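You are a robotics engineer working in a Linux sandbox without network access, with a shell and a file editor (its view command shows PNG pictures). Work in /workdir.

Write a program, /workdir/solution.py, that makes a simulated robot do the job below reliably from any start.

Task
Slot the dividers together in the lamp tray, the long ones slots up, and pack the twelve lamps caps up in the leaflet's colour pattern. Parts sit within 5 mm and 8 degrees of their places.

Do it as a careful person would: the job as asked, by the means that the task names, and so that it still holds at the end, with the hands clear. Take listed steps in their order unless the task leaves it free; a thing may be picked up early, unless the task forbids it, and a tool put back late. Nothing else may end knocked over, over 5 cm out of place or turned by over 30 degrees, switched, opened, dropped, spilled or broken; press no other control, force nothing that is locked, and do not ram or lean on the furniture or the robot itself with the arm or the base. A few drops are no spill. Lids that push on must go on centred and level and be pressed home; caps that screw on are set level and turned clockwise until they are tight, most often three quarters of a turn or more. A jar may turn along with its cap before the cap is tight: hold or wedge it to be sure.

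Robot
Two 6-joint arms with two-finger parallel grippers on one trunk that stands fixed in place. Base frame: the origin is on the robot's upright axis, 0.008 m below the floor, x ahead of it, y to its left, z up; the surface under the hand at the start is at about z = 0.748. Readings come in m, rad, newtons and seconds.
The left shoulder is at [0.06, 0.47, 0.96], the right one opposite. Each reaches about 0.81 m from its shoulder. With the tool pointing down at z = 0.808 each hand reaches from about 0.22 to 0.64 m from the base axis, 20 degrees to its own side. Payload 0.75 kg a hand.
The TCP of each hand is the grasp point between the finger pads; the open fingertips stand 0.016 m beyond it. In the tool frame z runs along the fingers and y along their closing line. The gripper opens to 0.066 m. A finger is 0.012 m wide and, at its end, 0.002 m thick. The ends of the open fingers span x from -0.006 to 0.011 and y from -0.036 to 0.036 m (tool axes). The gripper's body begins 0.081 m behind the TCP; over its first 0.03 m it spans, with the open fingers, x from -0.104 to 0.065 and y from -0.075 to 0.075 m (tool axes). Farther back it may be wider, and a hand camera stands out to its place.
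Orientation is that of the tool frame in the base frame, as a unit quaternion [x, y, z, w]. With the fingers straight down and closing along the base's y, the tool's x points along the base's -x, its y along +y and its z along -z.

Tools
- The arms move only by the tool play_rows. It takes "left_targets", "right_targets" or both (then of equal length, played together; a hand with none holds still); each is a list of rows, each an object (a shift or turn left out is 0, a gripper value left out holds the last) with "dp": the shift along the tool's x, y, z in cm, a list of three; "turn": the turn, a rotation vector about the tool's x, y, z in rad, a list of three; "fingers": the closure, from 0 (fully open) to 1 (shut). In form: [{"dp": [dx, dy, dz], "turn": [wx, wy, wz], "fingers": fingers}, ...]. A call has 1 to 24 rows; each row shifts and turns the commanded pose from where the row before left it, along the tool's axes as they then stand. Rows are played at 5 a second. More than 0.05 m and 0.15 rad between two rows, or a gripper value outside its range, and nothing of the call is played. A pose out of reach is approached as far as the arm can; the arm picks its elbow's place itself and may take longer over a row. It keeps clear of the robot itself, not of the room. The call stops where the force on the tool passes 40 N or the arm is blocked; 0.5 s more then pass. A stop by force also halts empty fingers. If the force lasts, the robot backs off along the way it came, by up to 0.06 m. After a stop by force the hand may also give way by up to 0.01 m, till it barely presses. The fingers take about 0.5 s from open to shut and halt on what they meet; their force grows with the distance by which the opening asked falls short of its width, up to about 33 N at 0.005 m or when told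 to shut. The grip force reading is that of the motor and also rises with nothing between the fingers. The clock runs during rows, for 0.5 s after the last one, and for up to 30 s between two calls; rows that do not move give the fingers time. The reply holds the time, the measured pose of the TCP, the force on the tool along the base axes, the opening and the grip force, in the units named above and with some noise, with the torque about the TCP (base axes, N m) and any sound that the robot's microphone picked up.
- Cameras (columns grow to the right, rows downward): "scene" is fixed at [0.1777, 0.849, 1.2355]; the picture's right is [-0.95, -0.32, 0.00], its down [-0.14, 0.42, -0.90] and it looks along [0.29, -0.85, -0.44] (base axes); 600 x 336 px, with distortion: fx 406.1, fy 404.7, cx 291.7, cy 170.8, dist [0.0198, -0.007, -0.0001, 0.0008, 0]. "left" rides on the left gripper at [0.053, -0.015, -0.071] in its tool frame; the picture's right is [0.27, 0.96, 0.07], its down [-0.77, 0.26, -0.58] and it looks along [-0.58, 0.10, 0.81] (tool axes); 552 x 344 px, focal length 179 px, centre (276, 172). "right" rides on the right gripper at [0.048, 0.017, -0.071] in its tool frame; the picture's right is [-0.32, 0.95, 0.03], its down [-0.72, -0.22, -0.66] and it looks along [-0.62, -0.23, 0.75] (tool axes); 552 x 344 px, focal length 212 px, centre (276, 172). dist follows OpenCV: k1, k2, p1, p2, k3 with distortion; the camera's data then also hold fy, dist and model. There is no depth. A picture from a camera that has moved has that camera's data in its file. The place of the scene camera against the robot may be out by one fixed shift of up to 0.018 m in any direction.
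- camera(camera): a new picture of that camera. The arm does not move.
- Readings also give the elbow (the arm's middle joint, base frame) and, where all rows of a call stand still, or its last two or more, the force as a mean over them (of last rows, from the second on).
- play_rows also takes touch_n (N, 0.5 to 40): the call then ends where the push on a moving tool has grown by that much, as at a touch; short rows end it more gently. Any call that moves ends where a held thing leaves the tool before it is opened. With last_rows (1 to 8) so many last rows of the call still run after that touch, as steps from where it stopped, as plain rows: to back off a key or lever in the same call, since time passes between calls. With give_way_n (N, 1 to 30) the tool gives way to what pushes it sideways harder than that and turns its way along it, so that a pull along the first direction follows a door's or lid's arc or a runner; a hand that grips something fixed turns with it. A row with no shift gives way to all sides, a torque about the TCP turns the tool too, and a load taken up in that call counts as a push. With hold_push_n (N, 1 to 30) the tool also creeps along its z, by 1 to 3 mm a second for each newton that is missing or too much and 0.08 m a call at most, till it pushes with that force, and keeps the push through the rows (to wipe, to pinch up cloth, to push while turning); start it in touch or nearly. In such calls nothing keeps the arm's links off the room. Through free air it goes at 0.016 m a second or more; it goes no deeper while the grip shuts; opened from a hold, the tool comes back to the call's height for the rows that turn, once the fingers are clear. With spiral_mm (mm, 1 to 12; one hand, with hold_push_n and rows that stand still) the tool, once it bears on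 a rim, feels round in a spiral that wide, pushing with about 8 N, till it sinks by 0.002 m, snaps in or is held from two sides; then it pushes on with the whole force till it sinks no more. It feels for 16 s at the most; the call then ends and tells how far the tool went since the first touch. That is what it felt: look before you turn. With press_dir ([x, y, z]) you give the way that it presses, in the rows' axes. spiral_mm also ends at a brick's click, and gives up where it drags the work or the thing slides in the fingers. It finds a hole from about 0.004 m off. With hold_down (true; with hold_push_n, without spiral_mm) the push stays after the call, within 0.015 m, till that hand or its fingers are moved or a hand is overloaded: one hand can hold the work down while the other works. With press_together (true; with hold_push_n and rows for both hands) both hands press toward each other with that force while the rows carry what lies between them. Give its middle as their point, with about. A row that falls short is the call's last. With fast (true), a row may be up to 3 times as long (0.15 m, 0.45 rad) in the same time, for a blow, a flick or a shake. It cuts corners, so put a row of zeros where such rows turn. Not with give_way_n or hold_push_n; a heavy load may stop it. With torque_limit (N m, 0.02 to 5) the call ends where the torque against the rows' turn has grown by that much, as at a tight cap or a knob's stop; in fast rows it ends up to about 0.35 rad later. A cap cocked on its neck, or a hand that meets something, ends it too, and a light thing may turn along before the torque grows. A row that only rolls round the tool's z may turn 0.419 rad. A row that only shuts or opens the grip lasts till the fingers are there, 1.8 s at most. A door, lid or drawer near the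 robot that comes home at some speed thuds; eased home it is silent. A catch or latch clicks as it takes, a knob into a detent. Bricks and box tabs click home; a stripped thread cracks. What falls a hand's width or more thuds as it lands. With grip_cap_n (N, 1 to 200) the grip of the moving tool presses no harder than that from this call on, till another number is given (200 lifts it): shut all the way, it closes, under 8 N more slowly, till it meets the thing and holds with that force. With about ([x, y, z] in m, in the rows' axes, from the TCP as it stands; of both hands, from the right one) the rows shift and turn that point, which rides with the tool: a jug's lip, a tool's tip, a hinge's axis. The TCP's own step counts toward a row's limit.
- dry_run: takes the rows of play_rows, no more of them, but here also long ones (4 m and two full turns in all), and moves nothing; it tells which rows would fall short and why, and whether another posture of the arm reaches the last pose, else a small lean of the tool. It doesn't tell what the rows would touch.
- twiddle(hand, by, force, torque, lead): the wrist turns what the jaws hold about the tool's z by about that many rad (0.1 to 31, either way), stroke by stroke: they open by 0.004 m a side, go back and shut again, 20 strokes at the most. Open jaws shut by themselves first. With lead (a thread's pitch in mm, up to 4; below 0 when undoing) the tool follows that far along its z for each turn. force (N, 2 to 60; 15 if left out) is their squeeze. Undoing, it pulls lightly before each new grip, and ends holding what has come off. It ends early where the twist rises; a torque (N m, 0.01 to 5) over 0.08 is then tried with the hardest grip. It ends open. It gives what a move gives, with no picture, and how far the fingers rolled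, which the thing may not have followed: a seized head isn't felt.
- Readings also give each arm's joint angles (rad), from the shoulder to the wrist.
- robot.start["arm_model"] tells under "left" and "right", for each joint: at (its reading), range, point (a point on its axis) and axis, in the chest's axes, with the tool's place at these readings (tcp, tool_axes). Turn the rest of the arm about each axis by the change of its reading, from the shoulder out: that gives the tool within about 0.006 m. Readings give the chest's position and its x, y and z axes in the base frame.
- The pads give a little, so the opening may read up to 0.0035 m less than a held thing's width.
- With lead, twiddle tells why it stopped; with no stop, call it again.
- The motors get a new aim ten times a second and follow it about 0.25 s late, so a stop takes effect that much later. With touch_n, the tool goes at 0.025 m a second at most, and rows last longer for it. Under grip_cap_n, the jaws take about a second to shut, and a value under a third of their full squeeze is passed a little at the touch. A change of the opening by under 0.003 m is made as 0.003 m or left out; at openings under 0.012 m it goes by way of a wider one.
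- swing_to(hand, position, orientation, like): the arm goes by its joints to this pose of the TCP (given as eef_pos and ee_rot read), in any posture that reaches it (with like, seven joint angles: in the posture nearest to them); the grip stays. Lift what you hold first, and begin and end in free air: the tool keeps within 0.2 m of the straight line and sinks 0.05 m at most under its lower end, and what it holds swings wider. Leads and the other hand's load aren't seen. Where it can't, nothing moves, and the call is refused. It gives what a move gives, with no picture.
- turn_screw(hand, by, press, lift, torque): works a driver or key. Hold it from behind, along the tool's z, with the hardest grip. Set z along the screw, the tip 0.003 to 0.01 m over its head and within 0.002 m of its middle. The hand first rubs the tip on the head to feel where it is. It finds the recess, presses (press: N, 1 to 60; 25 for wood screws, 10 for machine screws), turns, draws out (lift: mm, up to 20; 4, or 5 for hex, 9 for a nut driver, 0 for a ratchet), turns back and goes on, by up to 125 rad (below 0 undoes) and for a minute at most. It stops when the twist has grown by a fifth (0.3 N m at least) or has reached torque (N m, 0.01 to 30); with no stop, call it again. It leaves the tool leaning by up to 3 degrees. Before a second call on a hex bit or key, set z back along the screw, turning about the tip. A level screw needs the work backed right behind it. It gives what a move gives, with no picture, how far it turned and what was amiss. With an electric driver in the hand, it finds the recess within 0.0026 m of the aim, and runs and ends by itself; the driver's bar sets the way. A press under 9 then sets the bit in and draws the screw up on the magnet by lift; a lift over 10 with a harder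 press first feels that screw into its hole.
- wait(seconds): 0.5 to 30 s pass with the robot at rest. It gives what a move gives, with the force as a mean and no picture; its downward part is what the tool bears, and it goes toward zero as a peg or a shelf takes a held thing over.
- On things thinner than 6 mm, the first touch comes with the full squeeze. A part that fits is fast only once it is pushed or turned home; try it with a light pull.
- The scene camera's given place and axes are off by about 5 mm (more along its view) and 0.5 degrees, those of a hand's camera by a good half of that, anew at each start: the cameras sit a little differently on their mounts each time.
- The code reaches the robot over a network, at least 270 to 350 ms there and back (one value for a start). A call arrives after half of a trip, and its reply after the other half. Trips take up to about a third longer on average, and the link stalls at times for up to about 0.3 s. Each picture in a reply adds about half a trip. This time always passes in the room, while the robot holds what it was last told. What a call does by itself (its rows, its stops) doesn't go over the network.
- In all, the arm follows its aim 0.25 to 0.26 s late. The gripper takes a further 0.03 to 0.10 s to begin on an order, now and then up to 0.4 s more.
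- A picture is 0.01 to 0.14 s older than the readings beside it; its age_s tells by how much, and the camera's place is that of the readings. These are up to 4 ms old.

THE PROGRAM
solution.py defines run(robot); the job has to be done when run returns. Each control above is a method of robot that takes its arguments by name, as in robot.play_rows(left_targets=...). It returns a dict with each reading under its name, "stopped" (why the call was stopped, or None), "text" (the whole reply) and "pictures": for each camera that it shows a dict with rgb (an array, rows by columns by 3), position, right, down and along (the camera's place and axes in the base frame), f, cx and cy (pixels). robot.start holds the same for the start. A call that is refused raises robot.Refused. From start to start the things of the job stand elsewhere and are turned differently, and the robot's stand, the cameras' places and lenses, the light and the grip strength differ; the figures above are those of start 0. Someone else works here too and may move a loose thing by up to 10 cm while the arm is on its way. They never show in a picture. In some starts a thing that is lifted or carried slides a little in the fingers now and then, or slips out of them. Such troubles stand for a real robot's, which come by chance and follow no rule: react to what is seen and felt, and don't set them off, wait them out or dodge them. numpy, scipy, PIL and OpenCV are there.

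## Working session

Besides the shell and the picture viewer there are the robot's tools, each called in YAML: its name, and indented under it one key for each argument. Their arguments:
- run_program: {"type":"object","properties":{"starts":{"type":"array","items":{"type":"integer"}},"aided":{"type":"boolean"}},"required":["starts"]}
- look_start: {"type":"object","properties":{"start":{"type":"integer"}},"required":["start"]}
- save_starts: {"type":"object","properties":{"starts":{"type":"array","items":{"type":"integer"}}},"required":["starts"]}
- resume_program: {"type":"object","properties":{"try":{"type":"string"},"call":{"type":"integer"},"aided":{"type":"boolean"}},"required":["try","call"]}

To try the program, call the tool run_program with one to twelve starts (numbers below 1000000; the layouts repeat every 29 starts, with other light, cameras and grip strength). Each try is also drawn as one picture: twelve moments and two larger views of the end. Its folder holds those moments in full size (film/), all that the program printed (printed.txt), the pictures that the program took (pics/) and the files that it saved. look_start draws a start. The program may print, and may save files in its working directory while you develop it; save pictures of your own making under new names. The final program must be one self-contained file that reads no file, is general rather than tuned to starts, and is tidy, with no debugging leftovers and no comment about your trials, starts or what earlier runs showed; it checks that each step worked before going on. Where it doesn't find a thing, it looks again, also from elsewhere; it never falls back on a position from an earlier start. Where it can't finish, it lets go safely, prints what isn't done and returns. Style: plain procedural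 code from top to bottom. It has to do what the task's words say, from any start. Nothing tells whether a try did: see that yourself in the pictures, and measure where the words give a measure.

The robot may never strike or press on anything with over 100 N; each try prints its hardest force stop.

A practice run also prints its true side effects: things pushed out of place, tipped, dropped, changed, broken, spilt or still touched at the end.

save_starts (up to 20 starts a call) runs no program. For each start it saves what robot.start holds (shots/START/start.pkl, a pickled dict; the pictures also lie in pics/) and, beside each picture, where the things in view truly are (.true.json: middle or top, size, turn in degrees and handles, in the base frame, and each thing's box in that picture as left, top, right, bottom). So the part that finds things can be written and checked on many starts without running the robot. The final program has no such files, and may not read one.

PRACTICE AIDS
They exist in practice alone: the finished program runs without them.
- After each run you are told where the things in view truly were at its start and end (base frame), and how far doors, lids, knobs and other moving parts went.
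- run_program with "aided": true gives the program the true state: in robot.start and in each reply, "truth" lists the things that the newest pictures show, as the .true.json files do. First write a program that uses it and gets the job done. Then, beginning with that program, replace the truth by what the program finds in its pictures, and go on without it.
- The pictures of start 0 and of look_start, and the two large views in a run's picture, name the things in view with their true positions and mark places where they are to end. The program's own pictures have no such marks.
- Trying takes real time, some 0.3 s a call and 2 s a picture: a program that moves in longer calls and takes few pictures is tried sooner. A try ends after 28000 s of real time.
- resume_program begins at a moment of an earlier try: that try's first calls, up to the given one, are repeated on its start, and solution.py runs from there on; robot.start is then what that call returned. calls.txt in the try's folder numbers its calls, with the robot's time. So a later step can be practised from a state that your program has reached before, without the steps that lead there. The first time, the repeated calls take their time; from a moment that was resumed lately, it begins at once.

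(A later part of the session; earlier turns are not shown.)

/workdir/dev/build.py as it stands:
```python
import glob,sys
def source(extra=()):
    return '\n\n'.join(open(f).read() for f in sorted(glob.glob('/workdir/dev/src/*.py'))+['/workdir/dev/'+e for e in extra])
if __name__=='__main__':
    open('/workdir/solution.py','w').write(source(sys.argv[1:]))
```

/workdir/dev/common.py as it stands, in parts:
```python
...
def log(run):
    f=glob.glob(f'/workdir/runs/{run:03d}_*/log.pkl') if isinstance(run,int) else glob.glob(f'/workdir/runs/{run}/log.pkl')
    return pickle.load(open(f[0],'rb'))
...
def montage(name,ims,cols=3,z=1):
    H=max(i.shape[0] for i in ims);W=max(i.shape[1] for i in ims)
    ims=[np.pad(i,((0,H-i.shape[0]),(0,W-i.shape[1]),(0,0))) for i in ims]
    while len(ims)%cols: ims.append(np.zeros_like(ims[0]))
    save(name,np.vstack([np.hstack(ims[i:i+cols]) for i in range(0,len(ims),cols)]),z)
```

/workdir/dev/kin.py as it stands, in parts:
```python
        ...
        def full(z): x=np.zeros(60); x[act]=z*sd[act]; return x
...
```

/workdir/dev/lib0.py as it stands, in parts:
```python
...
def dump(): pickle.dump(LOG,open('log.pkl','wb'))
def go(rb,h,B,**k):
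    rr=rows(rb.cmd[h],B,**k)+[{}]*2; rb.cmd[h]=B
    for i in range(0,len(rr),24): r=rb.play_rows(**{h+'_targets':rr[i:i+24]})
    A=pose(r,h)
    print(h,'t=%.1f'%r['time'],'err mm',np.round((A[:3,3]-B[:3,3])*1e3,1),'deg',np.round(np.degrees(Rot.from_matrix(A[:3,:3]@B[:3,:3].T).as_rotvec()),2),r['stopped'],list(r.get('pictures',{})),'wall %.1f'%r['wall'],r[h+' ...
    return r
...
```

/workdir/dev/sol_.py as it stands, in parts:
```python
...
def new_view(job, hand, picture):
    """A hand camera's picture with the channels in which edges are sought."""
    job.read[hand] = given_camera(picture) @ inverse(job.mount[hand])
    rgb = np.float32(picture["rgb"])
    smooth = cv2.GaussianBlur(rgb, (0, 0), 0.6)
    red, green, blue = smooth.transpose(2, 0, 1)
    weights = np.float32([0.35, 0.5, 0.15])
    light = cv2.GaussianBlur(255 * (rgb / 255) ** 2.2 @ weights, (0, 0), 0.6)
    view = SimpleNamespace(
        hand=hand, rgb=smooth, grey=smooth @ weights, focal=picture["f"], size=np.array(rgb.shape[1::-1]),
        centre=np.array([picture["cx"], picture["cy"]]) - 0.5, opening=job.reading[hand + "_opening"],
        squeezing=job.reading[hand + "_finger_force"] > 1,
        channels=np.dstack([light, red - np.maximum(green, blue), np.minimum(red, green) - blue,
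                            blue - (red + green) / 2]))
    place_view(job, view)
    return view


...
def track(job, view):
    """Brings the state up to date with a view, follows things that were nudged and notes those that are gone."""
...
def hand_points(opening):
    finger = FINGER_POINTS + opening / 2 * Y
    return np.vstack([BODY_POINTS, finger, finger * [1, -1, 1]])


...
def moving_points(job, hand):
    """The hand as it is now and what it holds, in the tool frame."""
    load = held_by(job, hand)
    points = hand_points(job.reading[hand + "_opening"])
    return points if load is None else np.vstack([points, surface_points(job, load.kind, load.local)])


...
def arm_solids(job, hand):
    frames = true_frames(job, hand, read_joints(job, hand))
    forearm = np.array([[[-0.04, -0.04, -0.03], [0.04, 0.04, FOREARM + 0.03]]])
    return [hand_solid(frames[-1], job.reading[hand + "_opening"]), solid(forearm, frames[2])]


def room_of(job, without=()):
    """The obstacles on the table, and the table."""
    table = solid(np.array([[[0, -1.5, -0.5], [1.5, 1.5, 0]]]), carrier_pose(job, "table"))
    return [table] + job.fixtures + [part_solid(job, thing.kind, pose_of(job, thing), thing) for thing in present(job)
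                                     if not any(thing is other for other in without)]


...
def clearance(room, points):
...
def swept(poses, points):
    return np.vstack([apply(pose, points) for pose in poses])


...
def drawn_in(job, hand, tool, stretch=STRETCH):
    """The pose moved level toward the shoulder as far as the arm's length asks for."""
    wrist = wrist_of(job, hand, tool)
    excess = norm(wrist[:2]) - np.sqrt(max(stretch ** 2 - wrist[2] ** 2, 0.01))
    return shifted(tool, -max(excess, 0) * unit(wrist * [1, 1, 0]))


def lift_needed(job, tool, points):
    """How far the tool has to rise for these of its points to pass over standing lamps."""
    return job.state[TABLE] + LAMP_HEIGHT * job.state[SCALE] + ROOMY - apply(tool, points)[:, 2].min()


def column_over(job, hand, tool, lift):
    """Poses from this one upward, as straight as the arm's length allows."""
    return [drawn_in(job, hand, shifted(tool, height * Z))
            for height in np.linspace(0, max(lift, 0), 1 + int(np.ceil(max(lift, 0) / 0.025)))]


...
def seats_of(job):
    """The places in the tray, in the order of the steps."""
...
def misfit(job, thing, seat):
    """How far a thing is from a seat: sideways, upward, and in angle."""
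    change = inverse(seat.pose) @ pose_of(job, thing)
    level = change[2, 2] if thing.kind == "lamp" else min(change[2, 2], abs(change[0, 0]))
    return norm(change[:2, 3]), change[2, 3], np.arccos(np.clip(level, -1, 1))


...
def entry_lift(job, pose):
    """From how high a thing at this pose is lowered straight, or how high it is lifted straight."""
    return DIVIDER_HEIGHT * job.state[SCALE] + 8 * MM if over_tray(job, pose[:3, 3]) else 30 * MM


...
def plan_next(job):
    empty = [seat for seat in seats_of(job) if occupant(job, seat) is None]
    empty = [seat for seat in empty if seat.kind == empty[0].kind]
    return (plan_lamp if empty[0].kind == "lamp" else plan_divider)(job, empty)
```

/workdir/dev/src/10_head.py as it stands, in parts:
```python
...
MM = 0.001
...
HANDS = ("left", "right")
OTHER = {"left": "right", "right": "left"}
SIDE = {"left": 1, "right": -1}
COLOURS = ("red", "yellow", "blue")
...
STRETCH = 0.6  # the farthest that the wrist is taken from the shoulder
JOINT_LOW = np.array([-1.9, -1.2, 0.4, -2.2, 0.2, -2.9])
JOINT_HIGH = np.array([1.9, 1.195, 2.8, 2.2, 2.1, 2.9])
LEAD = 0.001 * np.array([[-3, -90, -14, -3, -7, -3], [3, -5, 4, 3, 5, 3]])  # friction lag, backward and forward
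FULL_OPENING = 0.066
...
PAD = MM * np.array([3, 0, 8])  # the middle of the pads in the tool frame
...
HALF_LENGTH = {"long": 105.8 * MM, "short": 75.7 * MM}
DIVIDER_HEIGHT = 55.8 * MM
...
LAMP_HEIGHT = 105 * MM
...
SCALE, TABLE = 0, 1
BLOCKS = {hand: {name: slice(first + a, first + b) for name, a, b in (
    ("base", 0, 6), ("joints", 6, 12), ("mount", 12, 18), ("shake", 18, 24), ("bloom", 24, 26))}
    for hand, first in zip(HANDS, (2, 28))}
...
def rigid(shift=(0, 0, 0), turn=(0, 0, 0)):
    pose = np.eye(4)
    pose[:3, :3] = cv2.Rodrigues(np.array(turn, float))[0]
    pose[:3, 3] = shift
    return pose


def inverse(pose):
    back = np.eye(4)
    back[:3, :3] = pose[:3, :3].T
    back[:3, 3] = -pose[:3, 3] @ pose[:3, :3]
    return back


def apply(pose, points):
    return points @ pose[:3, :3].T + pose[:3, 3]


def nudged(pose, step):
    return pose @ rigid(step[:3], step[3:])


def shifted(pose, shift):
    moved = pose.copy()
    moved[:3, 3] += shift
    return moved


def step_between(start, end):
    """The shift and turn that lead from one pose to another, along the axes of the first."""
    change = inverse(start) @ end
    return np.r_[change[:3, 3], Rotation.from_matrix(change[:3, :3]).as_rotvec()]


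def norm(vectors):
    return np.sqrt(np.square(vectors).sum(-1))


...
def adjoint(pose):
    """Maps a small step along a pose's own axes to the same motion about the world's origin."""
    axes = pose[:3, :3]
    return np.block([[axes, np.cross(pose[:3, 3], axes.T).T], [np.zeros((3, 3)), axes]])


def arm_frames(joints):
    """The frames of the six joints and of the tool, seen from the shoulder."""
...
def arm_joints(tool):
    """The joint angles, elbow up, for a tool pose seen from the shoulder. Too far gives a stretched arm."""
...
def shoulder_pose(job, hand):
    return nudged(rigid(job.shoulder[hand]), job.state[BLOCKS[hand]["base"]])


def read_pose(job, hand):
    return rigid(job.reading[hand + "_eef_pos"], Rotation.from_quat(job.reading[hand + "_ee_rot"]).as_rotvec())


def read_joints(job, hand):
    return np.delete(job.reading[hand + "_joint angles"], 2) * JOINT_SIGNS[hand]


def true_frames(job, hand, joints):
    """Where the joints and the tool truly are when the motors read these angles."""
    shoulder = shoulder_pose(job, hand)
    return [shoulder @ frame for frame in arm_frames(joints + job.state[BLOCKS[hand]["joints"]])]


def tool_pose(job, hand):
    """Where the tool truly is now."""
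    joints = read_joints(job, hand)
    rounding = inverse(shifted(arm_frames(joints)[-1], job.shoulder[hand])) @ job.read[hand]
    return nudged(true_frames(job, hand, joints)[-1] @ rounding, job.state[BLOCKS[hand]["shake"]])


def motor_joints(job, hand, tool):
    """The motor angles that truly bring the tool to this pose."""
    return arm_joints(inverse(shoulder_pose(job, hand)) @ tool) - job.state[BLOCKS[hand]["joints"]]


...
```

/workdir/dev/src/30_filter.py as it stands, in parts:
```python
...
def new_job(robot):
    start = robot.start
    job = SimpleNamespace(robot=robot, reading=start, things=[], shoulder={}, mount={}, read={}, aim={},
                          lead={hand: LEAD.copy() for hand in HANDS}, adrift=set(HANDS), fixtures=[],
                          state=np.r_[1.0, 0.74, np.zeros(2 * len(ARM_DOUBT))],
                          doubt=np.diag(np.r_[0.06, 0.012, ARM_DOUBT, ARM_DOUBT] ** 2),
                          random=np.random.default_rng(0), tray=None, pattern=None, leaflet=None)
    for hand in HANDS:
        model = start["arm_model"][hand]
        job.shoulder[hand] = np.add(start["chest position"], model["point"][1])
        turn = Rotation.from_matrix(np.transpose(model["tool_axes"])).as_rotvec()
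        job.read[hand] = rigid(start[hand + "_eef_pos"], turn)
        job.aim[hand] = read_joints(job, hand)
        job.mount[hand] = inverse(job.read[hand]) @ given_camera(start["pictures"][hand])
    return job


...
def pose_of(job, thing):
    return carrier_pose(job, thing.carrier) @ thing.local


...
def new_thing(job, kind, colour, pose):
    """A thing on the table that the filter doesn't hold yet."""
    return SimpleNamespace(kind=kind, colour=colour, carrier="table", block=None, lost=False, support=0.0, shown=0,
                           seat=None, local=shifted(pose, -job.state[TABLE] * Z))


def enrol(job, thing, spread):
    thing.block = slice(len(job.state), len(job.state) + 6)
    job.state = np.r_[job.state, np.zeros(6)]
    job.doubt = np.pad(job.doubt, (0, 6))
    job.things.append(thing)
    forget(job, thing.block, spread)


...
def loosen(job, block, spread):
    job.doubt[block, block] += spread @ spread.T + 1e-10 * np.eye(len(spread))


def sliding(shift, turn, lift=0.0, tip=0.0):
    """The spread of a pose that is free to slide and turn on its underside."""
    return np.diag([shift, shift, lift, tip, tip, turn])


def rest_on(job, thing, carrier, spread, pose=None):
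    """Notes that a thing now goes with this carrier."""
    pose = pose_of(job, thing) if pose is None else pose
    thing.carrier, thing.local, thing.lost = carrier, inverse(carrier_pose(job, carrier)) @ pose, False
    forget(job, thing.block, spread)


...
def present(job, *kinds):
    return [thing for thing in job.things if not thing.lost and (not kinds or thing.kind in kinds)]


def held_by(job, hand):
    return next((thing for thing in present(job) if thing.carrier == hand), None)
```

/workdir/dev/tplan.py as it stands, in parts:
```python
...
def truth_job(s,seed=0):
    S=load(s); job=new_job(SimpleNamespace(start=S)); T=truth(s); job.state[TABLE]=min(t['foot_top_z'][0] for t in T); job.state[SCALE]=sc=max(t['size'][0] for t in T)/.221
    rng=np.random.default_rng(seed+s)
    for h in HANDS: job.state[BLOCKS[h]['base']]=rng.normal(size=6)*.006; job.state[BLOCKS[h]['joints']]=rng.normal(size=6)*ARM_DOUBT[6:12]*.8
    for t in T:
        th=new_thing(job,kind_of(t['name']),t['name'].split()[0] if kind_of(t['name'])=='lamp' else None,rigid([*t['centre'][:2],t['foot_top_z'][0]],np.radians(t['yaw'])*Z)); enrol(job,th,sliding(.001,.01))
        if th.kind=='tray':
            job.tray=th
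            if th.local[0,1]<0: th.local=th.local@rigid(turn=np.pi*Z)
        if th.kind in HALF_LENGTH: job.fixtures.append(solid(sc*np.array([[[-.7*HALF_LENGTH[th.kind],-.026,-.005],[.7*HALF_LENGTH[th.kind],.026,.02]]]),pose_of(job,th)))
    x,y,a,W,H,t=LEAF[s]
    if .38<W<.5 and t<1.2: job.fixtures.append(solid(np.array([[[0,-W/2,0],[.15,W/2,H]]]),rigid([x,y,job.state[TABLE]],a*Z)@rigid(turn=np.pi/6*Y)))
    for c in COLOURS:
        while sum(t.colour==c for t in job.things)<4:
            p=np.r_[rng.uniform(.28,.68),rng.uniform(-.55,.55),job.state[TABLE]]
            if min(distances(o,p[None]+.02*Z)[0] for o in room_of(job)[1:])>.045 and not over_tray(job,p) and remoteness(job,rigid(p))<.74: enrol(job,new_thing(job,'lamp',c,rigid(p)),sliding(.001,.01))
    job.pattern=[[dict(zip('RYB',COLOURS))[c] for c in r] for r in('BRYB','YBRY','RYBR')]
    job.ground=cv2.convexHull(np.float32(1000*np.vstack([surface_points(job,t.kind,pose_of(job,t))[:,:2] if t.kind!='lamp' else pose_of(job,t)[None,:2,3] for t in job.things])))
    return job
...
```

```bash
cd /workdir/dev; cat > src/55_motion.py <<'E'
# ---------------------------------------------------------------- moving the arms

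LEVERS = np.array([0.7, 0.7, 0.45, 0.27, 0.27, 0.27])  # about how far a radian of each joint counts


class Setback(Exception):
    """A step didn't go as planned."""


def note(job, reply):
    job.reading = reply
    for hand in HANDS:
        job.read[hand] = read_pose(job, hand)


def aim_pose(job, hand, joints):
    return shifted(arm_frames(joints)[-1], job.shoulder[hand])


def exact_joints(job, hand):
    """The joint readings, freed of their noise by the steadier reading of the tool's position."""
    joints = read_joints(job, hand)
    frames = arm_frames(joints)
    tcp = frames[-1][:3, 3]
    slopes = [np.cross(frame[:3, axis], tcp - frame[:3, 3]) for frame, axis in zip(frames, (2, 1, 1, 2, 1, 2))]
    return joints + (job.read[hand][:3, 3] - job.shoulder[hand] - tcp) @ np.linalg.pinv(slopes)


def play(job, hand, rows, **options):
    for first in range(0, len(rows), 24):
        note(job, job.robot.play_rows(**{hand + "_targets": rows[first:first + 24]}, **options))
        if job.reading["stopped"] or "out of reach" in job.reading["text"]:
            job.aim[hand] = exact_joints(job, hand)
            job.adrift.add(hand)
            raise Setback(f"the {hand} arm stopped: {job.reading['stopped'] or 'out of reach'}")


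def rows_between(start, end):
    step = step_between(start, end)
    count = int(max(norm(step[:3]) / 0.049, norm(step[3:]) / 0.148)) + 1
    turn = step[3:] / count
    return [{"dp": (100 * step[:3] / count @ rigid(turn=k * turn)[:3, :3]).tolist(), "turn": turn.tolist()}
            for k in range(count)]


def lead_scale(joints):
    """The shoulder's friction grows with the arm's reach."""
    return np.r_[1, max(norm(arm_frames(joints)[4][:2, 3]), 0.2), np.ones(4)]


def follow(job, hand, path, rest=0, opening=None, free=True):
    """Moves through these motor angles. The aim runs ahead of each joint by as much as friction holds it back.

    In free air, how far that is gets measured anew at the end of the move.
    """
    at, ways, each = exact_joints(job, hand), np.full(6, -1), np.arange(6)
    rows = []
    for joints in path:
        moving = np.abs(joints - at) > 0.0005 / LEVERS
        ways, at = np.where(moving, joints > at, ways), np.where(moving, joints, at)
        aim = np.clip(joints + job.lead[hand][ways, each] * lead_scale(joints), JOINT_LOW - 0.08, JOINT_HIGH + 0.02)
        aim = np.where(moving, aim, job.aim[hand])
        rows += rows_between(aim_pose(job, hand, job.aim[hand]), aim_pose(job, hand, aim))
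        job.aim[hand] = aim
    if opening is not None:
        rows[0]["fingers"] = 1 - opening / FULL_OPENING
    play(job, hand, rows + [{}] * rest)
    if free:
        lag = (job.aim[hand] - exact_joints(job, hand)) / lead_scale(at)
        for way, joint in zip(ways[ways >= 0], each[ways >= 0]):
            job.lead[hand][way, joint] = LEAD[way, joint] + np.clip(lag[joint] - LEAD[way, joint], -0.035, 0.035)


def path_through(job, hand, poses, stride):
    """Motor angles from where the arm is through these poses, about a stride apart."""
    corners = np.array([exact_joints(job, hand)] + [motor_joints(job, hand, pose) for pose in poses])
    corners[1:] = np.clip(corners[1:], JOINT_LOW, JOINT_HIGH)
    fine = np.vstack([np.linspace(a, b, 2 + int(norm((b - a) * LEVERS) / 0.05)) for a, b in zip(corners, corners[1:])])
    tools = [arm_frames(joints)[-1] for joints in fine]
    steps = np.array([step_between(a, b) for a, b in zip(tools, tools[1:])])
    walked = np.r_[0, np.cumsum(np.maximum(norm(steps[:, :3]), 0.28 * norm(steps[:, 3:])) + 1e-9)]
    stops = np.linspace(0, walked[-1], 2 + int(walked[-1] / stride))[1:]
    return np.column_stack([np.interp(stops, walked, column) for column in fine.T])


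def regain_aim(job, hand):
    """After a stop the commanded pose isn't known exactly. A swing to where the arm stands sets it anew."""
    joints = np.clip(exact_joints(job, hand), JOINT_LOW, JOINT_HIGH)
    pose = aim_pose(job, hand, joints)
    try:
        note(job, job.robot.swing_to(hand=hand, position=pose[:3, 3].tolist(),
                                     orientation=Rotation.from_matrix(pose[:3, :3]).as_quat().tolist(),
                                     like=job.reading[hand + "_joint angles"]))
    except job.robot.Refused:
        return
    job.aim[hand], job.lead[hand] = joints, LEAD.copy()
    job.adrift.discard(hand)


def travel(job, hand, goal, opening=None):
    """Takes the tool up, over everything that stands on the table, and down to a pose."""
    points = moving_points(job, hand)
    if hand in job.adrift and lift_needed(job, tool_pose(job, hand), points) < 0:
        regain_aim(job, hand)
    room = room_of(job, [held_by(job, hand)]) + arm_solids(job, OTHER[hand])
    best = -np.inf, None
    for extra, stretch in ((0, STRETCH), (0.03, STRETCH), (0.02, 0.5), (0.07, 0.55), (0.05, 0.42)):
        up, down = (column_over(job, hand, end, lift_needed(job, end, points) + extra)
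                    for end in (tool_pose(job, hand), goal))
        tops = [up[-1], drawn_in(job, hand, up[-1], stretch), drawn_in(job, hand, down[-1], stretch), down[-1]]
        corners = [np.clip(motor_joints(job, hand, top), JOINT_LOW, JOINT_HIGH) for top in tops]
        across = [true_frames(job, hand, joints)[-1] for a, b in zip(corners, corners[1:])
                  for joints in np.linspace(a, b, 1 + int(norm((b - a) * LEVERS) / 0.02))]
        margin = clearance(room, swept(across, points))
        if margin > best[0] + MM:
            best = margin, up[1:] + tops[1:3] + down[::-1]
        if margin > 20 * MM:
            break
    follow(job, hand, path_through(job, hand, best[1], 0.036), 2, opening)


def slide_to(job, hand, goal, stride=12 * MM, free=True):
    """Takes the tool straight to a pose nearby."""
    start = tool_pose(job, hand)
    step = step_between(start, goal)
    shares = np.linspace(0, 1, 2 + int(norm(step[:3]) / (10 * MM)))[1:]
    line = [drawn_in(job, hand, nudged(start, share * step), STRETCH + 1.5 * MM) for share in shares]
    follow(job, hand, path_through(job, hand, line, stride), 1, free=free)


def settle(job, hand, goal, points, level, upward):
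    """Corrects the tool's pose until these points of it are this near to where the goal has them."""
    for tries in range(7):
        error = apply(goal, points) - apply(tool_pose(job, hand), points)
        miss = max(norm(error[:, :2]).max() / level, np.abs(error[:, 2]).max() / upward)
        if miss < 1 + 0.1 * tries or tries == 6:
            return miss < 2.5
        slide_to(job, hand, goal)


def rise(job, hand, extra=0.0):
    """Lifts the hand and what it holds above the standing lamps."""
    tool = tool_pose(job, hand)
    column = column_over(job, hand, tool, lift_needed(job, tool, moving_points(job, hand)) + extra)
    if len(column) > 1:
        follow(job, hand, path_through(job, hand, column[1:], 16 * MM), 1)


def set_fingers(job, hand, opening):
    play(job, hand, [{"fingers": 1 - opening / FULL_OPENING}, {}])


def upright_tool(hand, position, turn=0.0):
    return rigid(position, SIDE[hand] * turn * Z) @ rigid(turn=np.pi * Y)


def park(job, hand):
    """Takes a hand out of the other's way."""
    goal = upright_tool(hand, [0.33, SIDE[hand] * 0.46, job.state[TABLE] + 0.27], -0.5)
    if norm(tool_pose(job, hand)[:3, 3] - goal[:3, 3]) > 0.05:
        travel(job, hand, goal)
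E
python3 - <<'E'
p='/workdir/dev/src/10_head.py'; s=open(p).read()
s=s.replace('''    return arm_joints(inverse(shoulder_pose(job, hand)) @ tool) - job.state[BLOCKS[hand]["joints"]]''','''    tool = nudged(tool, -job.state[BLOCKS[hand]["shake"]])
    return arm_joints(inverse(shoulder_pose(job, hand)) @ tool) - job.state[BLOCKS[hand]["joints"]]''')
open(p,'w').write(s)
E
cat > x_log.py <<'E'
import pickle as _pickle, time as _time, traceback as _tb, copy as _copy
np.set_printoptions(suppress=True, linewidth=200, precision=1)
_LOG = []; _OUT = open('out.txt', 'w'); _JOB = []
def dbg(*a):
    print('[%d %.0f]' % (len(_LOG) - 1, _JOB[0].reading['time'] if _JOB else 0), *a, file=_OUT, flush=True)
class _Log:
    def __init__(s, robot): s.r = robot; s.start = robot.start; s.Refused = robot.Refused; _LOG.append(('start', {}, robot.start))
    def __getattr__(s, n):
        def f(**k):
            t = _time.time(); r = getattr(s.r, n)(**k); r['wall'] = _time.time() - t
            if n == 'camera': r['job'] = _pickle.dumps({a: b for a, b in vars(_JOB[0]).items() if a not in ('robot', 'views')})
            _LOG.append((n, k, r))
            if r.get('stopped') or any('sound' in key or 'heard' in key for key in r): dbg('   !!', r['stopped'], [(key, r[key]) for key in r if 'sound' in key or 'heard' in key])
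            return r
        return f
_new_job = new_job
def new_job(robot):
    _JOB.append(_new_job(robot)); return _JOB[0]
_settle = settle
def settle(job, hand, goal, points, level, upward):
    n = len(_LOG); e0 = (apply(goal, points) - apply(tool_pose(job, hand), points)).mean(0) * 1e3
    r = _settle(job, hand, goal, points, level, upward)
    dbg('   settle', len(_LOG) - n, e0, '->', (apply(goal, points) - apply(tool_pose(job, hand), points)).mean(0) * 1e3, r); return r
_run = run
def run(robot):
    t = _time.time()
    try: _run(_Log(robot))
    except Exception: dbg(_tb.format_exc()); raise
    finally:
        dbg('wall %.0f, in calls %.0f' % (_time.time() - t, sum(r.get('wall', 0) for _, _, r in _LOG))); _pickle.dump(_LOG, open('log.pkl', 'wb'))
E
cat > x_exp.py <<'E'
def kind_of(n): return 'tray' if 'tray' in n else 'lamp' if 'lamp' in n else n.split()[0]
def grip_spread(thing, shift, turn):
    return adjoint(inverse(thing.local) @ rigid(PAD)) @ np.diag([shift, 0.15 * shift, shift, 0.15 * turn, turn, 0.15 * turn])
def look(job, hand, thing=None):
    r = job.robot.camera(camera=hand); view = new_view(job, hand, r['pictures'][hand])
    for t in present(job):
        if t.carrier in HANDS: loosen(job, t.block, grip_spread(t, 1.5 * MM, 0.03))
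    if job.tray: loosen(job, job.tray.block, sliding(0.5 * MM, 0.004))
    track(job, view)
    dbg('  look', hand, 'sup %.2f' % np.mean([t.support for t in job.things if t.shown > 10]), 'shake', job.state[BLOCKS[hand]['shake']] * 1e3)
    if thing:
        P = pose_of(job, thing); c = apply(P, Z * job.state[SCALE] * (LAMP_HEIGHT if thing.kind == 'lamp' else DIVIDER_HEIGHT) / 2)
        T = min(r['truth'], key=lambda t: norm(np.array(t['centre']) - c) + (kind_of(t['name']) != thing.kind))
        G = inverse(tool_pose(job, hand)) @ P
        dbg('      %s sup %.2f n %d' % (thing.kind, thing.support, thing.shown), 'est', c * 1e3, 'tilt %.1f yaw %.1f' % (np.degrees(np.arccos(min(1, P[2, 2]))), np.degrees(np.arctan2(P[1, 0], P[0, 0]))),
            'true-est', (T['centre'] - c) * 1e3, T['tilt'], T['yaw'], 'pad', apply(inverse(G), PAD) * 1e3, 'ang %.1f' % np.degrees(np.arctan2(G[0, 2], -G[2, 2])))
def state(job, hand): return 'F', np.array(job.reading[hand + '_contact_force']), 'open %.1f' % (job.reading[hand + '_opening'] * 1e3), job.reading[hand + '_finger_force']
def carry(job, move):
    hand, thing = move.hand, move.thing; kind = thing.kind
    dbg('MOVE', kind, hand, move.seat, 'margin %.1f' % (move.margin * 1e3), 'tilt %.0f' % np.degrees(np.arccos(min(1, -move.put[2, 2]))))
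    park(job, OTHER[hand])
    grip = inverse(pose_of(job, thing)) @ move.take
    travel(job, hand, column_over(job, hand, move.take, lift_needed(job, move.take, hand_points(WIDE[kind])))[-1], WIDE[kind]); look(job, hand, thing)
    slide_to(job, hand, shifted(pose_of(job, thing) @ grip, 0.03 * Z)); settle(job, hand, shifted(pose_of(job, thing) @ grip, 0.03 * Z), PAD[None], 3 * MM, 8 * MM)
    slide_to(job, hand, pose_of(job, thing) @ grip); look(job, hand, thing); settle(job, hand, pose_of(job, thing) @ grip, PAD[None], 1.2 * MM, 2 * MM)
    set_fingers(job, hand, 0); dbg('  shut', *state(job, hand))
    rest_on(job, thing, hand, np.eye(6) * 1e-4); loosen(job, thing.block, np.diag([1e-3] * 3 + [0.02] * 3)); look(job, hand, thing)
    rise(job, hand); dbg('  risen', *state(job, hand)); look(job, hand, thing)
    def put():
        goal = move.goal if move.seat is None else seats_of(job)[move.seat].pose
        return min((goal @ turn @ inverse(thing.local) for turn in TURNS[kind]), key=lambda T: norm(step_between(T, move.put)[3:]))
    travel(job, hand, column_over(job, hand, put(), lift_needed(job, put(), moving_points(job, hand)))[-1]); look(job, hand, thing)
    entry = entry_lift(job, move.goal) * Z
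    slide_to(job, hand, shifted(put(), entry)); look(job, hand, thing)
    pts = apply(thing.local, np.array([[-1, 0, 0], [1, 0, 0]]) * HALF_LENGTH.get(kind, 0))
    settle(job, hand, shifted(put(), entry), pts, 1.0 * MM, 3 * MM)
    for h in (0.03, 0.012, 0.0):
        slide_to(job, hand, shifted(put(), h * Z), 7 * MM, free=False); dbg('  down', h, (apply(shifted(put(), h * Z), pts) - apply(tool_pose(job, hand), pts)).mean(0) * 1e3, *state(job, hand)); look(job, hand, thing)
    rest_on(job, thing, 'table' if move.seat is None else 'tray', sliding(1.5 * MM, 0.02, 1.5 * MM, 0.02)); set_fingers(job, hand, AJAR[kind]); look(job, hand, thing)
    rise(job, hand); look(job, hand, thing)
    if move.seat is not None: dbg('  MISFIT', np.array(misfit(job, thing, seats_of(job)[move.seat])) * 1e3, 'tray', job.tray.local[:3, 3] * 1e3)
def run(robot):
    job = new_job(robot); T = robot.start['truth']
    job.state[TABLE] = min(t['foot_top_z'][0] for t in T); job.state[SCALE] = sc = max(t['size'][0] for t in T) / .221; job.doubt[1, 1] = 1e-7
    for t in T:
        th = new_thing(job, kind_of(t['name']), t['name'].split()[0] if kind_of(t['name']) == 'lamp' else None, rigid([*t['centre'][:2], t['foot_top_z'][0]], np.radians(t['yaw']) * Z))
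        enrol(job, th, sliding(.001, .01) if th.kind in ('lamp', 'tray') else sliding(.001, .01, .001, .01))
        if th.kind == 'tray':
            job.tray = th
            if th.local[0, 1] < 0: th.local = th.local @ rigid(turn=np.pi * Z)
    job.pattern = [[dict(zip('RYB', COLOURS))[c] for c in r] for r in ('BRYB', 'YBRY', 'RYBR')]
    job.ground = cv2.convexHull(np.float32([1000 * t.local[:2, 3] for t in job.things]))
    for hand in HANDS:
        track(job, new_view(job, hand, robot.start['pictures'][hand]))
    for hand in HANDS:
        for p, a in (([.33, .25], -.4), ([.35, .35], .3), ([.4, .4], -1.3), ([.33, .46], -.5)):
            travel(job, hand, upright_tool(hand, [p[0], SIDE[hand] * p[1], job.state[TABLE] + .26], a), 4 * MM); look(job, hand)
    for _ in range(9):
        move = plan_next(job)
        if move.swap: break
        carry(job, move)
E
python3 build.py x_exp.py x_log.py
```

```text
(no output)
```

run_program:
  starts: [8]
  aided: true

```text
start 8: the program ran to its end; ended at 235 s after 156 calls; force stops 0; side effects: none; picture: runs/010_start8/film.png
truly, at the start (base frame, m): lamp tray middle [0.414, 0.033, 0.765], turned -93.0 degrees; long divider middle [0.29, 0.318, 0.773], turned -77.0 degrees; long divider middle [0.328, 0.327, 0.773], turned -77.0 degrees; short divider middle [0.29, -0.288, 0.773], turned 111.0 degrees; short divider middle [0.327, -0.274, 0.773], turned 111.0 degrees; short divider middle [0.364, -0.259, 0.773], turned 111.0 degrees; red lamp middle [0.392, -0.415, 0.791], turned 86.0 degrees; blue lamp middle [0.744, -0.227, 0.791], turned -180.0 degrees; yellow lamp middle [0.602, -0.079, 0.791], turned 177.0 degrees; red lamp middle [0.445, -0.379, 0.791], turned -167.0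 degrees; blue lamp middle [0.291, -0.126, 0.791], turned -14.0 degrees; yellow lamp middle [0.411, 0.323, 0.791], turned 91.0 degrees; red lamp middle [0.522, 0.392, 0.791], turned -13.0 degrees; blue lamp middle [0.596, 0.051, 0.791], turned 175.0 degrees; yellow lamp middle [0.281, 0.071, 0.791], turned -142.0 degrees; red lamp middle [0.58, -0.17, 0.791], turned -32.0 degrees
truly, at the end (base frame, m): lamp tray middle [0.415, 0.035, 0.765], turned -93.0 degrees; long divider middle [0.439, 0.034, 0.772], turned -93.0 degrees; long divider middle [0.39, 0.037, 0.772], turned -93.0 degrees; short divider middle [0.412, -0.013, 0.772], turned 177.0 degrees; short divider middle [0.415, 0.036, 0.772], turned -3.0 degrees; short divider middle [0.366, -0.259, 0.773], turned 111.0 degrees; red lamp middle [0.392, -0.415, 0.791], turned 86.0 degrees; blue lamp middle [0.744, -0.227, 0.791], turned -180.0 degrees; yellow lamp middle [0.602, -0.079, 0.791], turned 177.0 degrees; red lamp middle [0.445, -0.379, 0.791], turned -167.0 degrees; blue lamp middle [0.291, -0.126, 0.791], turned -14.0 degrees; yellow lamp middle [0.411, 0.323, 0.791], turned 91.0 degrees; red lamp middle [0.522, 0.392, 0.791], turned -13.0 degrees; blue lamp middle [0.596, 0.051, 0.791], turned 175.0 degrees; yellow lamp middle [0.281, 0.071, 0.791], turned -142.0 degrees; red lamp middle [0.58, -0.17, 0.791], turned -32.0 degrees
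```

```bash
cd /workdir; cut -c1-170 runs/010_start8/out.txt | head -n 84; tail -n 2 runs/010_start8/out.txt
```

```text
[3 4]   look left sup 0.90 shake [-0.  -0.  -0.   0.1  0.  -0.1]
[5 7]   look left sup 0.92 shake [-0.   0.  -0.   0.  -0.  -0.1]
[7 12]   look left sup 0.93 shake [-0.  -0.1 -0.   0.3 -0.1  0. ]
[9 15]   look left sup 0.92 shake [ 0.   0.  -0.  -0.   0.  -0.3]
[12 19]   look right sup 0.96 shake [ 0.  -0.  -0.  -0.2 -0.1  0.1]
[14 22]   look right sup 0.94 shake [-0.  -0.   0.   0.1 -0.2  0.1]
[16 26]   look right sup 0.98 shake [-0.   0.  -0.  -0.2 -0.1  0.2]
[18 30]   look right sup 0.95 shake [-0.   0.  -0.  -0.1  0.1  0.6]
[18 30] MOVE long left 1 margin 9.0 tilt 0
[20 33]   look left sup 0.91 shake [-0.1 -0.1 -0.1 -0.3  0.1 -0.2]
[20 33]       long sup 0.98 n 105 est [289.6 318.1 772.2] tilt 0.1 yaw -76.6 true-est [ 0.4 -0.1  0.8] 0 -77.0 pad [-17.1  -1.4 136.2] ang -0.2
[21 36]    settle 0 [-0.7  0.4  1.2] -> [-0.7  0.4  1.2] True
[23 38]   look left sup 0.91 shake [-0.1 -0.  -0.1 -0.2  0.1 -0.1]
[23 38]       long sup 0.95 n 135 est [289.6 318.1 772.3] tilt 0.0 yaw -76.6 true-est [ 0.4 -0.1  0.7] 0 -77.0 pad [-19.1   0.2  44.1] ang 0.1
[23 38]    settle 0 [-0.1 -0.4  0. ] -> [-0.1 -0.4  0. ] True
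[24 40]   shut F [ 1.5 -1.3  7.6] open 2.8 27.2
[25 40]   look left sup 0.94 shake [-0.1 -0.  -0.1 -0.4 -0.2 -0. ]
[25 40]       long sup 0.94 n 46 est [290.  317.9 771.9] tilt 0.3 yaw -76.4 true-est [-0.   0.1  1.1] 0 -76.0 pad [-19.3  -0.1  44.2] ang 0.4
[26 44]   risen F [-0.5 -0.1 -9.1] open 2.8 27.1
[27 44]   look left sup 0.95 shake [ 0.1 -0.2  0.   0.1  0.1 -0.1]
[27 44]       long sup 0.98 n 47 est [290.9 316.7 898.9] tilt 0.7 yaw -76.3 true-est [0.1 0.3 1.1] 0 -76.0 pad [-19.4  -0.2  44.6] ang 0.7
[29 48]   look left sup 0.96 shake [ 0.   0.1 -0.   0.   0.2  0.3]
[29 48]       long sup 0.95 n 46 est [440.8  31.5 895. ] tilt 0.2 yaw -92.2 true-est [0.2 0.5 1. ] 1 -92.0 pad [-19.3  -0.2  44.7] ang 0.7
[31 50]   look left sup 0.82 shake [-0.1  0.  -0.1 -0.  -0.1  0.2]
[31 50]       long sup 0.71 n 46 est [440.7  33.3 833.5] tilt 0.5 yaw -92.4 true-est [0.3 0.7 1.5] 1 -92.0 pad [-19.3  -0.2  44.7] ang 0.7
[35 56]    settle 4 [-2.5 -1.2 -2.2] -> [-0.6  0.5 -0.9] True
[36 58]   down 0.03 [ 2.1 -2.   5.5] F [-13.2  15.7   1.3] open 2.8 27.2
[37 58]   look left sup 0.88 shake [-0.   0.1 -0.1 -0.   0.   0.8]
[37 58]       long sup 0.71 n 46 est [436.7  33.7 795.8] tilt 0.8 yaw -92.6 true-est [0.3 0.3 1.2] 1 -92.0 pad [-19.3  -0.2  44.9] ang 0.8
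[38 60]   down 0.012 [-0.2 -0.3  2.2] F [ 3.8 -3.5  5.3] open 2.8 27.1
[39 60]   look left sup 0.92 shake [ 0.2 -0.  -0.1 -0.5  0.1  0. ]
[39 60]       long sup 0.78 n 47 est [437.1  32.1 781.3] tilt 0.4 yaw -92.6 true-est [-0.1  0.9  1.7] 0 -93.0 pad [-19.3  -0.2  45. ] ang 1.3
[40 62]   down 0.0 [-0.   1.5  1.2] F [-9.4 11.3  3.7] open 2.8 27.2
[41 62]   look left sup 0.94 shake [ 0.1  0.  -0.1 -0.4  0.1  0.4]
[41 62]       long sup 0.83 n 47 est [437.5  30.6 770.2] tilt 0.3 yaw -92.7 true-est [-0.5  0.4  1.8] 0 -93.0 pad [-19.3  -0.3  45. ] ang 1.4
[43 65]   look left sup 0.92 shake [ 0.1  0.   0.  -0.4  0.   0.3]
[43 65]       long sup 0.85 n 61 est [437.6  30.6 770.2] tilt 0.3 yaw -92.7 true-est [-0.6  0.4  1.8] 0 -93.0 pad [-19.3  -0.4  44.9] ang 1.4
[45 68]   look left sup 0.93 shake [-0.   0.  -0.1  0.5  0.1  0.1]
[45 68]       long sup 0.96 n 64 est [437.4  30.7 770.7] tilt 0.2 yaw -92.6 true-est [-0.4  0.3  1.3] 0 -93.0 pad [-19.4  -0.  130.8] ang 1.7
[45 68]   MISFIT [ 1.4 -0.5  3.3] tray [412.9  33.2  -0. ]
[45 68] MOVE long left 0 margin 9.0 tilt 0
[47 72]   look left sup 0.93 shake [ 0.1 -0.2 -0.1 -0.3  0.7 -0.3]
[47 72]       long sup 0.98 n 95 est [327.9 327.2 772.8] tilt 0.2 yaw -76.6 true-est [1.1 0.8 0.2] 0 -76.0 pad [-18.6   0.8 133.5] ang -0.1
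[48 75]    settle 0 [-0.3 -0.4 -0.6] -> [-0.3 -0.4 -0.6] True
[50 77]   look left sup 0.86 shake [ 0.1 -0.2 -0.2 -1.   0.8  0.5]
[50 77]       long sup 0.92 n 142 est [327.9 327.4 772.8] tilt 0.1 yaw -76.6 true-est [1.1 0.6 0.2] 0 -76.0 pad [-18.9  -1.7  44.7] ang -0.1
[53 81]    settle 3 [ 1.7  0.2 -0.6] -> [-0.1 -0.7 -1.4] True
[54 83]   shut F [-3.7  0.9 -2.6] open 2.8 27.1
[55 83]   look left sup 0.97 shake [-0.1  0.1 -0.1 -0.4 -0.1  0.2]
[55 83]       long sup 0.90 n 46 est [328.4 327.3 773. ] tilt 0.5 yaw -76.5 true-est [0.6 0.7 0. ] 0 -76.0 pad [-18.9  -0.1  46. ] ang 0.4
[56 86]   risen F [ -0.1  -0.5 -10.2] open 2.8 27.2
[57 86]   look left sup 0.92 shake [ 0.  -0.   0.1  0.2  0.1  0. ]
[57 86]       long sup 0.91 n 47 est [329.9 326.9 895.3] tilt 1.0 yaw -76.3 true-est [0.1 0.1 0.7] 1 -76.0 pad [-18.8  -0.1  46.1] ang 0.1
[59 90]   look left sup 0.94 shake [-0.   0.   0.   0.4 -0.1 -0.4]
[59 90]       long sup 0.83 n 47 est [388.7  33.7 890.2] tilt 0.7 yaw -92.8 true-est [0.3 0.3 0.8] 1 -93.0 pad [-18.7  -0.1  46.2] ang 0.3
[61 92]   look left sup 0.87 shake [-0.1  0.2  0.1 -0.1 -0.2 -0.3]
[61 92]       long sup 0.67 n 47 est [388.4  32.8 836.1] tilt 0.3 yaw -92.5 true-est [-0.4  0.2  0.9] 0 -92.0 pad [-18.7  -0.2  46.2] ang 0.4
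[62 94]    settle 1 [ 0.2  1.3 -4.8] -> [0.3 0.4 1.1] True
[63 96]   down 0.03 [ 0.   0.9 -0.7] F [ 3.8 -4.   5.3] open 2.8 26.8
[64 96]   look left sup 0.87 shake [ 0.1 -0.1  0.   0.3  0.  -0.6]
[64 96]       long sup 0.73 n 48 est [388.5  33.3 802.1] tilt 0.4 yaw -93.1 true-est [-0.5  0.7  0.9] 0 -93.0 pad [-18.7  -0.2  46.3] ang 0.6
[65 99]   down 0.012 [-0.3  0.4 -1.1] F [ 3.6 -4.8  4.9] open 2.8 26.8
[66 99]   look left sup 0.91 shake [ 0.   0.1  0.1 -0.4 -0.2 -0.6]
[66 99]       long sup 0.82 n 48 est [388.5  33.7 784.2] tilt 0.4 yaw -93.1 true-est [-0.5  0.3  0.8] 0 -93.0 pad [-18.7  -0.2  46.4] ang 0.6
[67 101]   down 0.0 [-0.5  1.1 -0.6] F [ 5.  -4.4  5.8] open 2.8 26.9
[68 101]   look left sup 0.94 shake [-0.2 -0.   0.1 -1.1 -0.2 -0.8]
[68 101]       long sup 0.90 n 48 est [388.7  33.1 771.7] tilt 0.5 yaw -93.1 true-est [ 0.3 -0.1  1.3] 0 -93.0 pad [-18.8  -0.2  46.7] ang 0.6
[70 104]   look left sup 0.93 shake [-0.2 -0.   0.1 -0.6 -0.1 -0.5]
[70 104]       long sup 0.84 n 64 est [388.6  33.  771.5] tilt 0.6 yaw -93.0 true-est [ 0.4 -0.   0.5] 0 -93.0 pad [-18.6  -0.5  46.9] ang 0.6
[72 107]   look left sup 0.92 shake [0.1 0.1 0.  0.3 0.  0.1]
[72 107]       long sup 0.97 n 63 est [388.6  33.1 771.7] tilt 0.6 yaw -93.0 true-est [ 0.4 -0.1  0.3] 0 -93.0 pad [-18.5  -2.7 130.4] ang 1.0
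[72 107]   MISFIT [ 1.1  0.6 10.1] tray [412.7  32.7  -0. ]
[72 107] MOVE short right 4 margin 9.0 tilt 0
[75 115]   look right sup 0.95 shake [ 0.   0.   0.1  0.5  0.  -0.4]
[75 115]       short sup 1.00 n 113 est [ 290.3 -288.1  772.3] tilt 0.1 yaw 111.0 true-est [-0.3  0.1  0.7] 0 111.0 pad [  1.7   0.7 130.5] ang 0.2
[76 118]    settle 0 [ 2.  -0.7  0.1] -> [ 2.  -0.7  0.1] True
[78 120]   look right sup 0.98 shake [-0.2  0.1  0.1  0.3 -0.3 -0.1]
[78 120]       short sup 1.00 n 135 est [ 290.3 -288.1  772.2] tilt 0.1 yaw 111.0 true-est [-0.3  0.1  0.8] 0 111.0 pad [ 0.1 -0.6 44.6] ang 0.2
[78 120]    settle 0 [-0.5 -0.3 -0.4] -> [-0.5 -0.3 -0.4] True
[79 122]   shut F [0.9 2.2 7.6] open 2.8 27.2
[80 122]   look right sup 0.97 shake [-0.   0.   0.   0.3 -0.1 -0.3]
[80 122]       short sup 1.00 n 56 est [ 290.5 -287.5  771.8] tilt 0.6 yaw 111.2 true-est [ 0.5 -0.5  1.2] 1 111.0 pad [-0.7  0.3 44.5] ang 0.2
[81 125]   risen F [ 0.1  0.1 -9.5] open 2.8 26.9
[82 125]   look right sup 0.94 shake [-0.   0.8  0.  -0.  -0.6  1.2]
[156 234]   MISFIT [ 0.  -0.9  8.7] tray [414.5  35.4   0. ]
[156 234] wall 196, in calls 178
```

```bash
cd /workdir; tail -n +85 runs/010_start8/out.txt | grep -v " look " | sed -e 's/est \[[^]]*\] //' | cut -c1-150
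```

```text
[82 125]       short sup 1.00 n 56 tilt 0.2 yaw 111.2 true-est [0.5 0.4 0.9] 0 111.0 pad [-0.8  0.2 44.9] ang -0.1
[84 129]       short sup 0.86 n 56 tilt 0.8 yaw 177.2 true-est [0.6 0.4 1.1] 1 177.0 pad [-0.9  0.2 45.2] ang 0.2
[86 132]       short sup 0.95 n 56 tilt 0.3 yaw 176.3 true-est [ 0.7 -0.   2. ] 1 176.0 pad [-0.9  0.2 45.4] ang 0.2
[89 136]    settle 3 [ 0.6 -0.5  0.3] -> [ 0.6 -0.4  0. ] True
[90 138]   down 0.03 [ 1.2  0.9 -1.5] F [4.9 6.3 5.1] open 2.8 26.8
[91 138]       short sup 0.93 n 55 tilt 0.2 yaw 176.9 true-est [0.1 0.2 1.7] 0 177.0 pad [-0.8  0.2 45.5] ang 0.2
[92 141]   down 0.012 [ 0.6  0.4 -1. ] F [3.4 5.9 4.3] open 2.8 26.8
[93 141]       short sup 0.96 n 55 tilt 0.3 yaw 177.0 true-est [-0.4 -0.4  2.3] 0 177.0 pad [-0.8  0.2 45.5] ang 0.2
[94 143]   down 0.0 [ 0.5  0.4 -0.1] F [2.3 4.5 5.3] open 2.8 27.0
[95 143]       short sup 1.00 n 45 tilt 0.4 yaw 177.0 true-est [-0.3 -0.2  1.9] 0 177.0 pad [-0.8  0.3 45.6] ang 0.3
[97 146]       short sup 0.98 n 63 tilt 0.4 yaw 177.0 true-est [0.  0.3 1.4] 0 177.0 pad [-1.2  0.4 46.2] ang 0.2
[99 149]       short sup 1.00 n 77 tilt 0.4 yaw 177.0 true-est [0.3 0.5 1.3] 0 177.0 pad [ -0.5   2.2 130.5] ang -0.1
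[99 149]   MISFIT [ 1.  -0.5  8.4] tray [411.8  32.   -0. ]
[99 149] MOVE short right 3 margin 9.0 tilt 10
[101 153]       short sup 1.00 n 97 tilt 0.1 yaw 111.1 true-est [0.9 0.8 0.7] 0 111.0 pad [-51.3  -0.6 133. ] ang -9.8
[102 155]    settle 0 [ 1.3  0.1 -1.4] -> [ 1.3  0.1 -1.4] True
[104 157]       short sup 0.99 n 94 tilt 0.1 yaw 111.1 true-est [0.9 0.8 0.7] 0 111.0 pad [-54.   -0.   43.6] ang -10.0
[105 159]    settle 1 [-0.6  1.5  0.5] -> [0.3 0.9 0.2] True
[106 160]   shut F [12.6  4.   0.3] open 2.8 27.1
[107 160]       short sup 1.00 n 5 tilt 0.3 yaw 111.1 true-est [1.2 0.9 1.3] 0 111.0 pad [-52.6  -0.2  44.2] ang -10.2
[108 164]   risen F [-1.2 -1.1 -9.8] open 2.8 26.6
[109 164]       short sup 1.00 n 5 tilt 0.7 yaw 111.0 true-est [2.1 0.9 1.6] 1 111.0 pad [-52.7  -0.2  44.1] ang -10.4
[111 169]       short sup 0.94 n 5 tilt 0.4 yaw -2.5 true-est [-0.2 -0.4  0.4] 0 -3.0 pad [-53.2  -0.2  43.8] ang -10.4
[113 172]       short sup 1.00 n 5 tilt 0.4 yaw -2.9 true-est [-0.7  0.1  1. ] 0 -3.0 pad [-53.2  -0.1  43.7] ang -10.2
[119 180]    settle 6 [ 1.4 -0.9  5.4] -> [1.2 5.1 6.7] False
[120 182]   down 0.03 [-0.9 -5.  -3.6] F [-1.2 -3.6  4. ] open 2.8 27.1
[121 182]       short sup 1.00 n 4 tilt 0.8 yaw -2.8 true-est [-0.2 -0.4  0.2] 1 -3.0 pad [-53.3  -0.1  43.7] ang -10.3
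[122 185]   down 0.012 [ -1.5  -9.1 -14.3] F [ 7.7 17.2 14.5] open 2.8 26.8
[123 185]       short sup 1.00 n 3 tilt 1.7 yaw -2.9 true-est [-0.8 -1.1  1.1] 2 -4.0 pad [-53.5  -0.1  43.7] ang -10.6
[124 187]   down 0.0 [ -3.  -12.9 -25.8] F [ 3.6 13.  21.1] open 2.8 27.2
[125 187]       short sup 1.00 n 3 tilt 2.7 yaw -2.7 true-est [-1.1 -1.   2.6] 3 -4.0 pad [-53.7  -0.2  43.7] ang -11.1
[127 190]       short sup 0.57 n 11 tilt 1.2 yaw -4.6 true-est [-0.4 -4.4  1.7] 0 -4.0 pad [-53.9  -6.3  43.8] ang -10.7
[129 193]       short sup 0.20 n 49 tilt 1.3 yaw -4.7 true-est [-0.6 -4.4  1.8] 0 -4.0 pad [-52.1  -8.5 109.7] ang -10.3
[129 193]   MISFIT [13.  25.1 31.2] tray [414.7  34.9  -0. ]
[129 193] MOVE short left 3 margin 9.0 tilt 0
[132 203]       short sup 0.00 n 117 tilt 1.3 yaw -4.7 true-est [-0.7 -4.8  1.8] 0 -4.0 pad [ -1.2   3.2 105.5] ang 0.7
[133 206]    settle 0 [ 0.6  1.4 -2.2] -> [ 0.6  1.4 -2.2] True
[135 207]       short sup 0.04 n 145 tilt 1.4 yaw -4.8 true-est [-0.7 -4.9  2. ] 0 -4.0 pad [-0.6 -1.4 45.3] ang -0.0
[137 211]    settle 2 [ 0.7  1.4 -1.1] -> [-1.   0.4 -0.9] True
[138 212]   shut F [ 0.4 -0.5 -1.4] open 2.8 27.6
[139 212]       short sup 0.86 n 58 tilt 1.1 yaw -4.7 true-est [ 0.5 -0.3  1.2] 1 -4.0 pad [ 0.8 -0.3 45.3] ang -0.9
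[140 215]   risen F [-2.6  3.8 -8.1] open 2.8 27.1
[141 215]       short sup 0.72 n 61 tilt 1.2 yaw -4.5 true-est [-0.1  0.1  1.6] 1 -4.0 pad [ 0.3 -0.3 44.9] ang -1.0
[143 217]       short sup 0.67 n 61 tilt 0.0 yaw -3.0 true-est [-0.9  0.4  1.5] 0 -3.0 pad [ 0.2 -0.3 44.9] ang -1.0
[145 220]       short sup 0.74 n 61 tilt 0.5 yaw -3.2 true-est [-0.4 -0.   1.4] 0 -3.0 pad [ 0.2 -0.2 44.8] ang -1.0
[146 222]    settle 1 [ 0.3  2.4 -3.3] -> [ 0.8 -0.5  2.2] True
[147 224]   down 0.03 [-0.2 -0.5 -1.6] F [ 3.7 -6.   5.4] open 2.8 27.3
[148 224]       short sup 0.88 n 59 tilt 0.3 yaw -2.9 true-est [0.  0.5 1.5] 0 -3.0 pad [ 0.3 -0.3 45. ] ang -1.3
[149 227]   down 0.012 [-0.1 -0.6 -0.4] F [ 3.8 -5.   5. ] open 2.8 27.5
[150 227]       short sup 0.94 n 57 tilt 0.2 yaw -3.0 true-est [-1.   0.3  1.6] 0 -3.0 pad [ 0.3 -0.2 44.8] ang -1.3
[151 229]   down 0.0 [ 0.1 -0.4 -1.1] F [ 4.5 -6.5  5.2] open 2.8 26.8
[152 229]       short sup 0.92 n 48 tilt 0.2 yaw -3.0 true-est [-0.9  0.3  1.4] 0 -3.0 pad [ 0.3 -0.2 44.7] ang -1.4
[154 232]       short sup 0.93 n 61 tilt 0.1 yaw -2.9 true-est [0.2 0.6 0. ] 0 -3.0 pad [ 0.3 -0.4 45.2] ang -1.1
[156 234]       short sup 1.00 n 73 tilt 0.5 yaw -2.9 true-est [0.6 0.5 1.7] 0 -3.0 pad [  1.8   0.4 133.3] ang -0.8
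[156 234]   MISFIT [ 0.  -0.9  8.7] tray [414.5  35.4   0. ]
[156 234] wall 196, in calls 178
```

```bash
cd /workdir/dev; python3 -c "
from common import *
L=log(10)
montage('a.png',[list(L[i][2]['pictures'].values())[0]['rgb'] for i in (20,23,31,41,72,82)],3,1)
"
```

```text
(no output)
```

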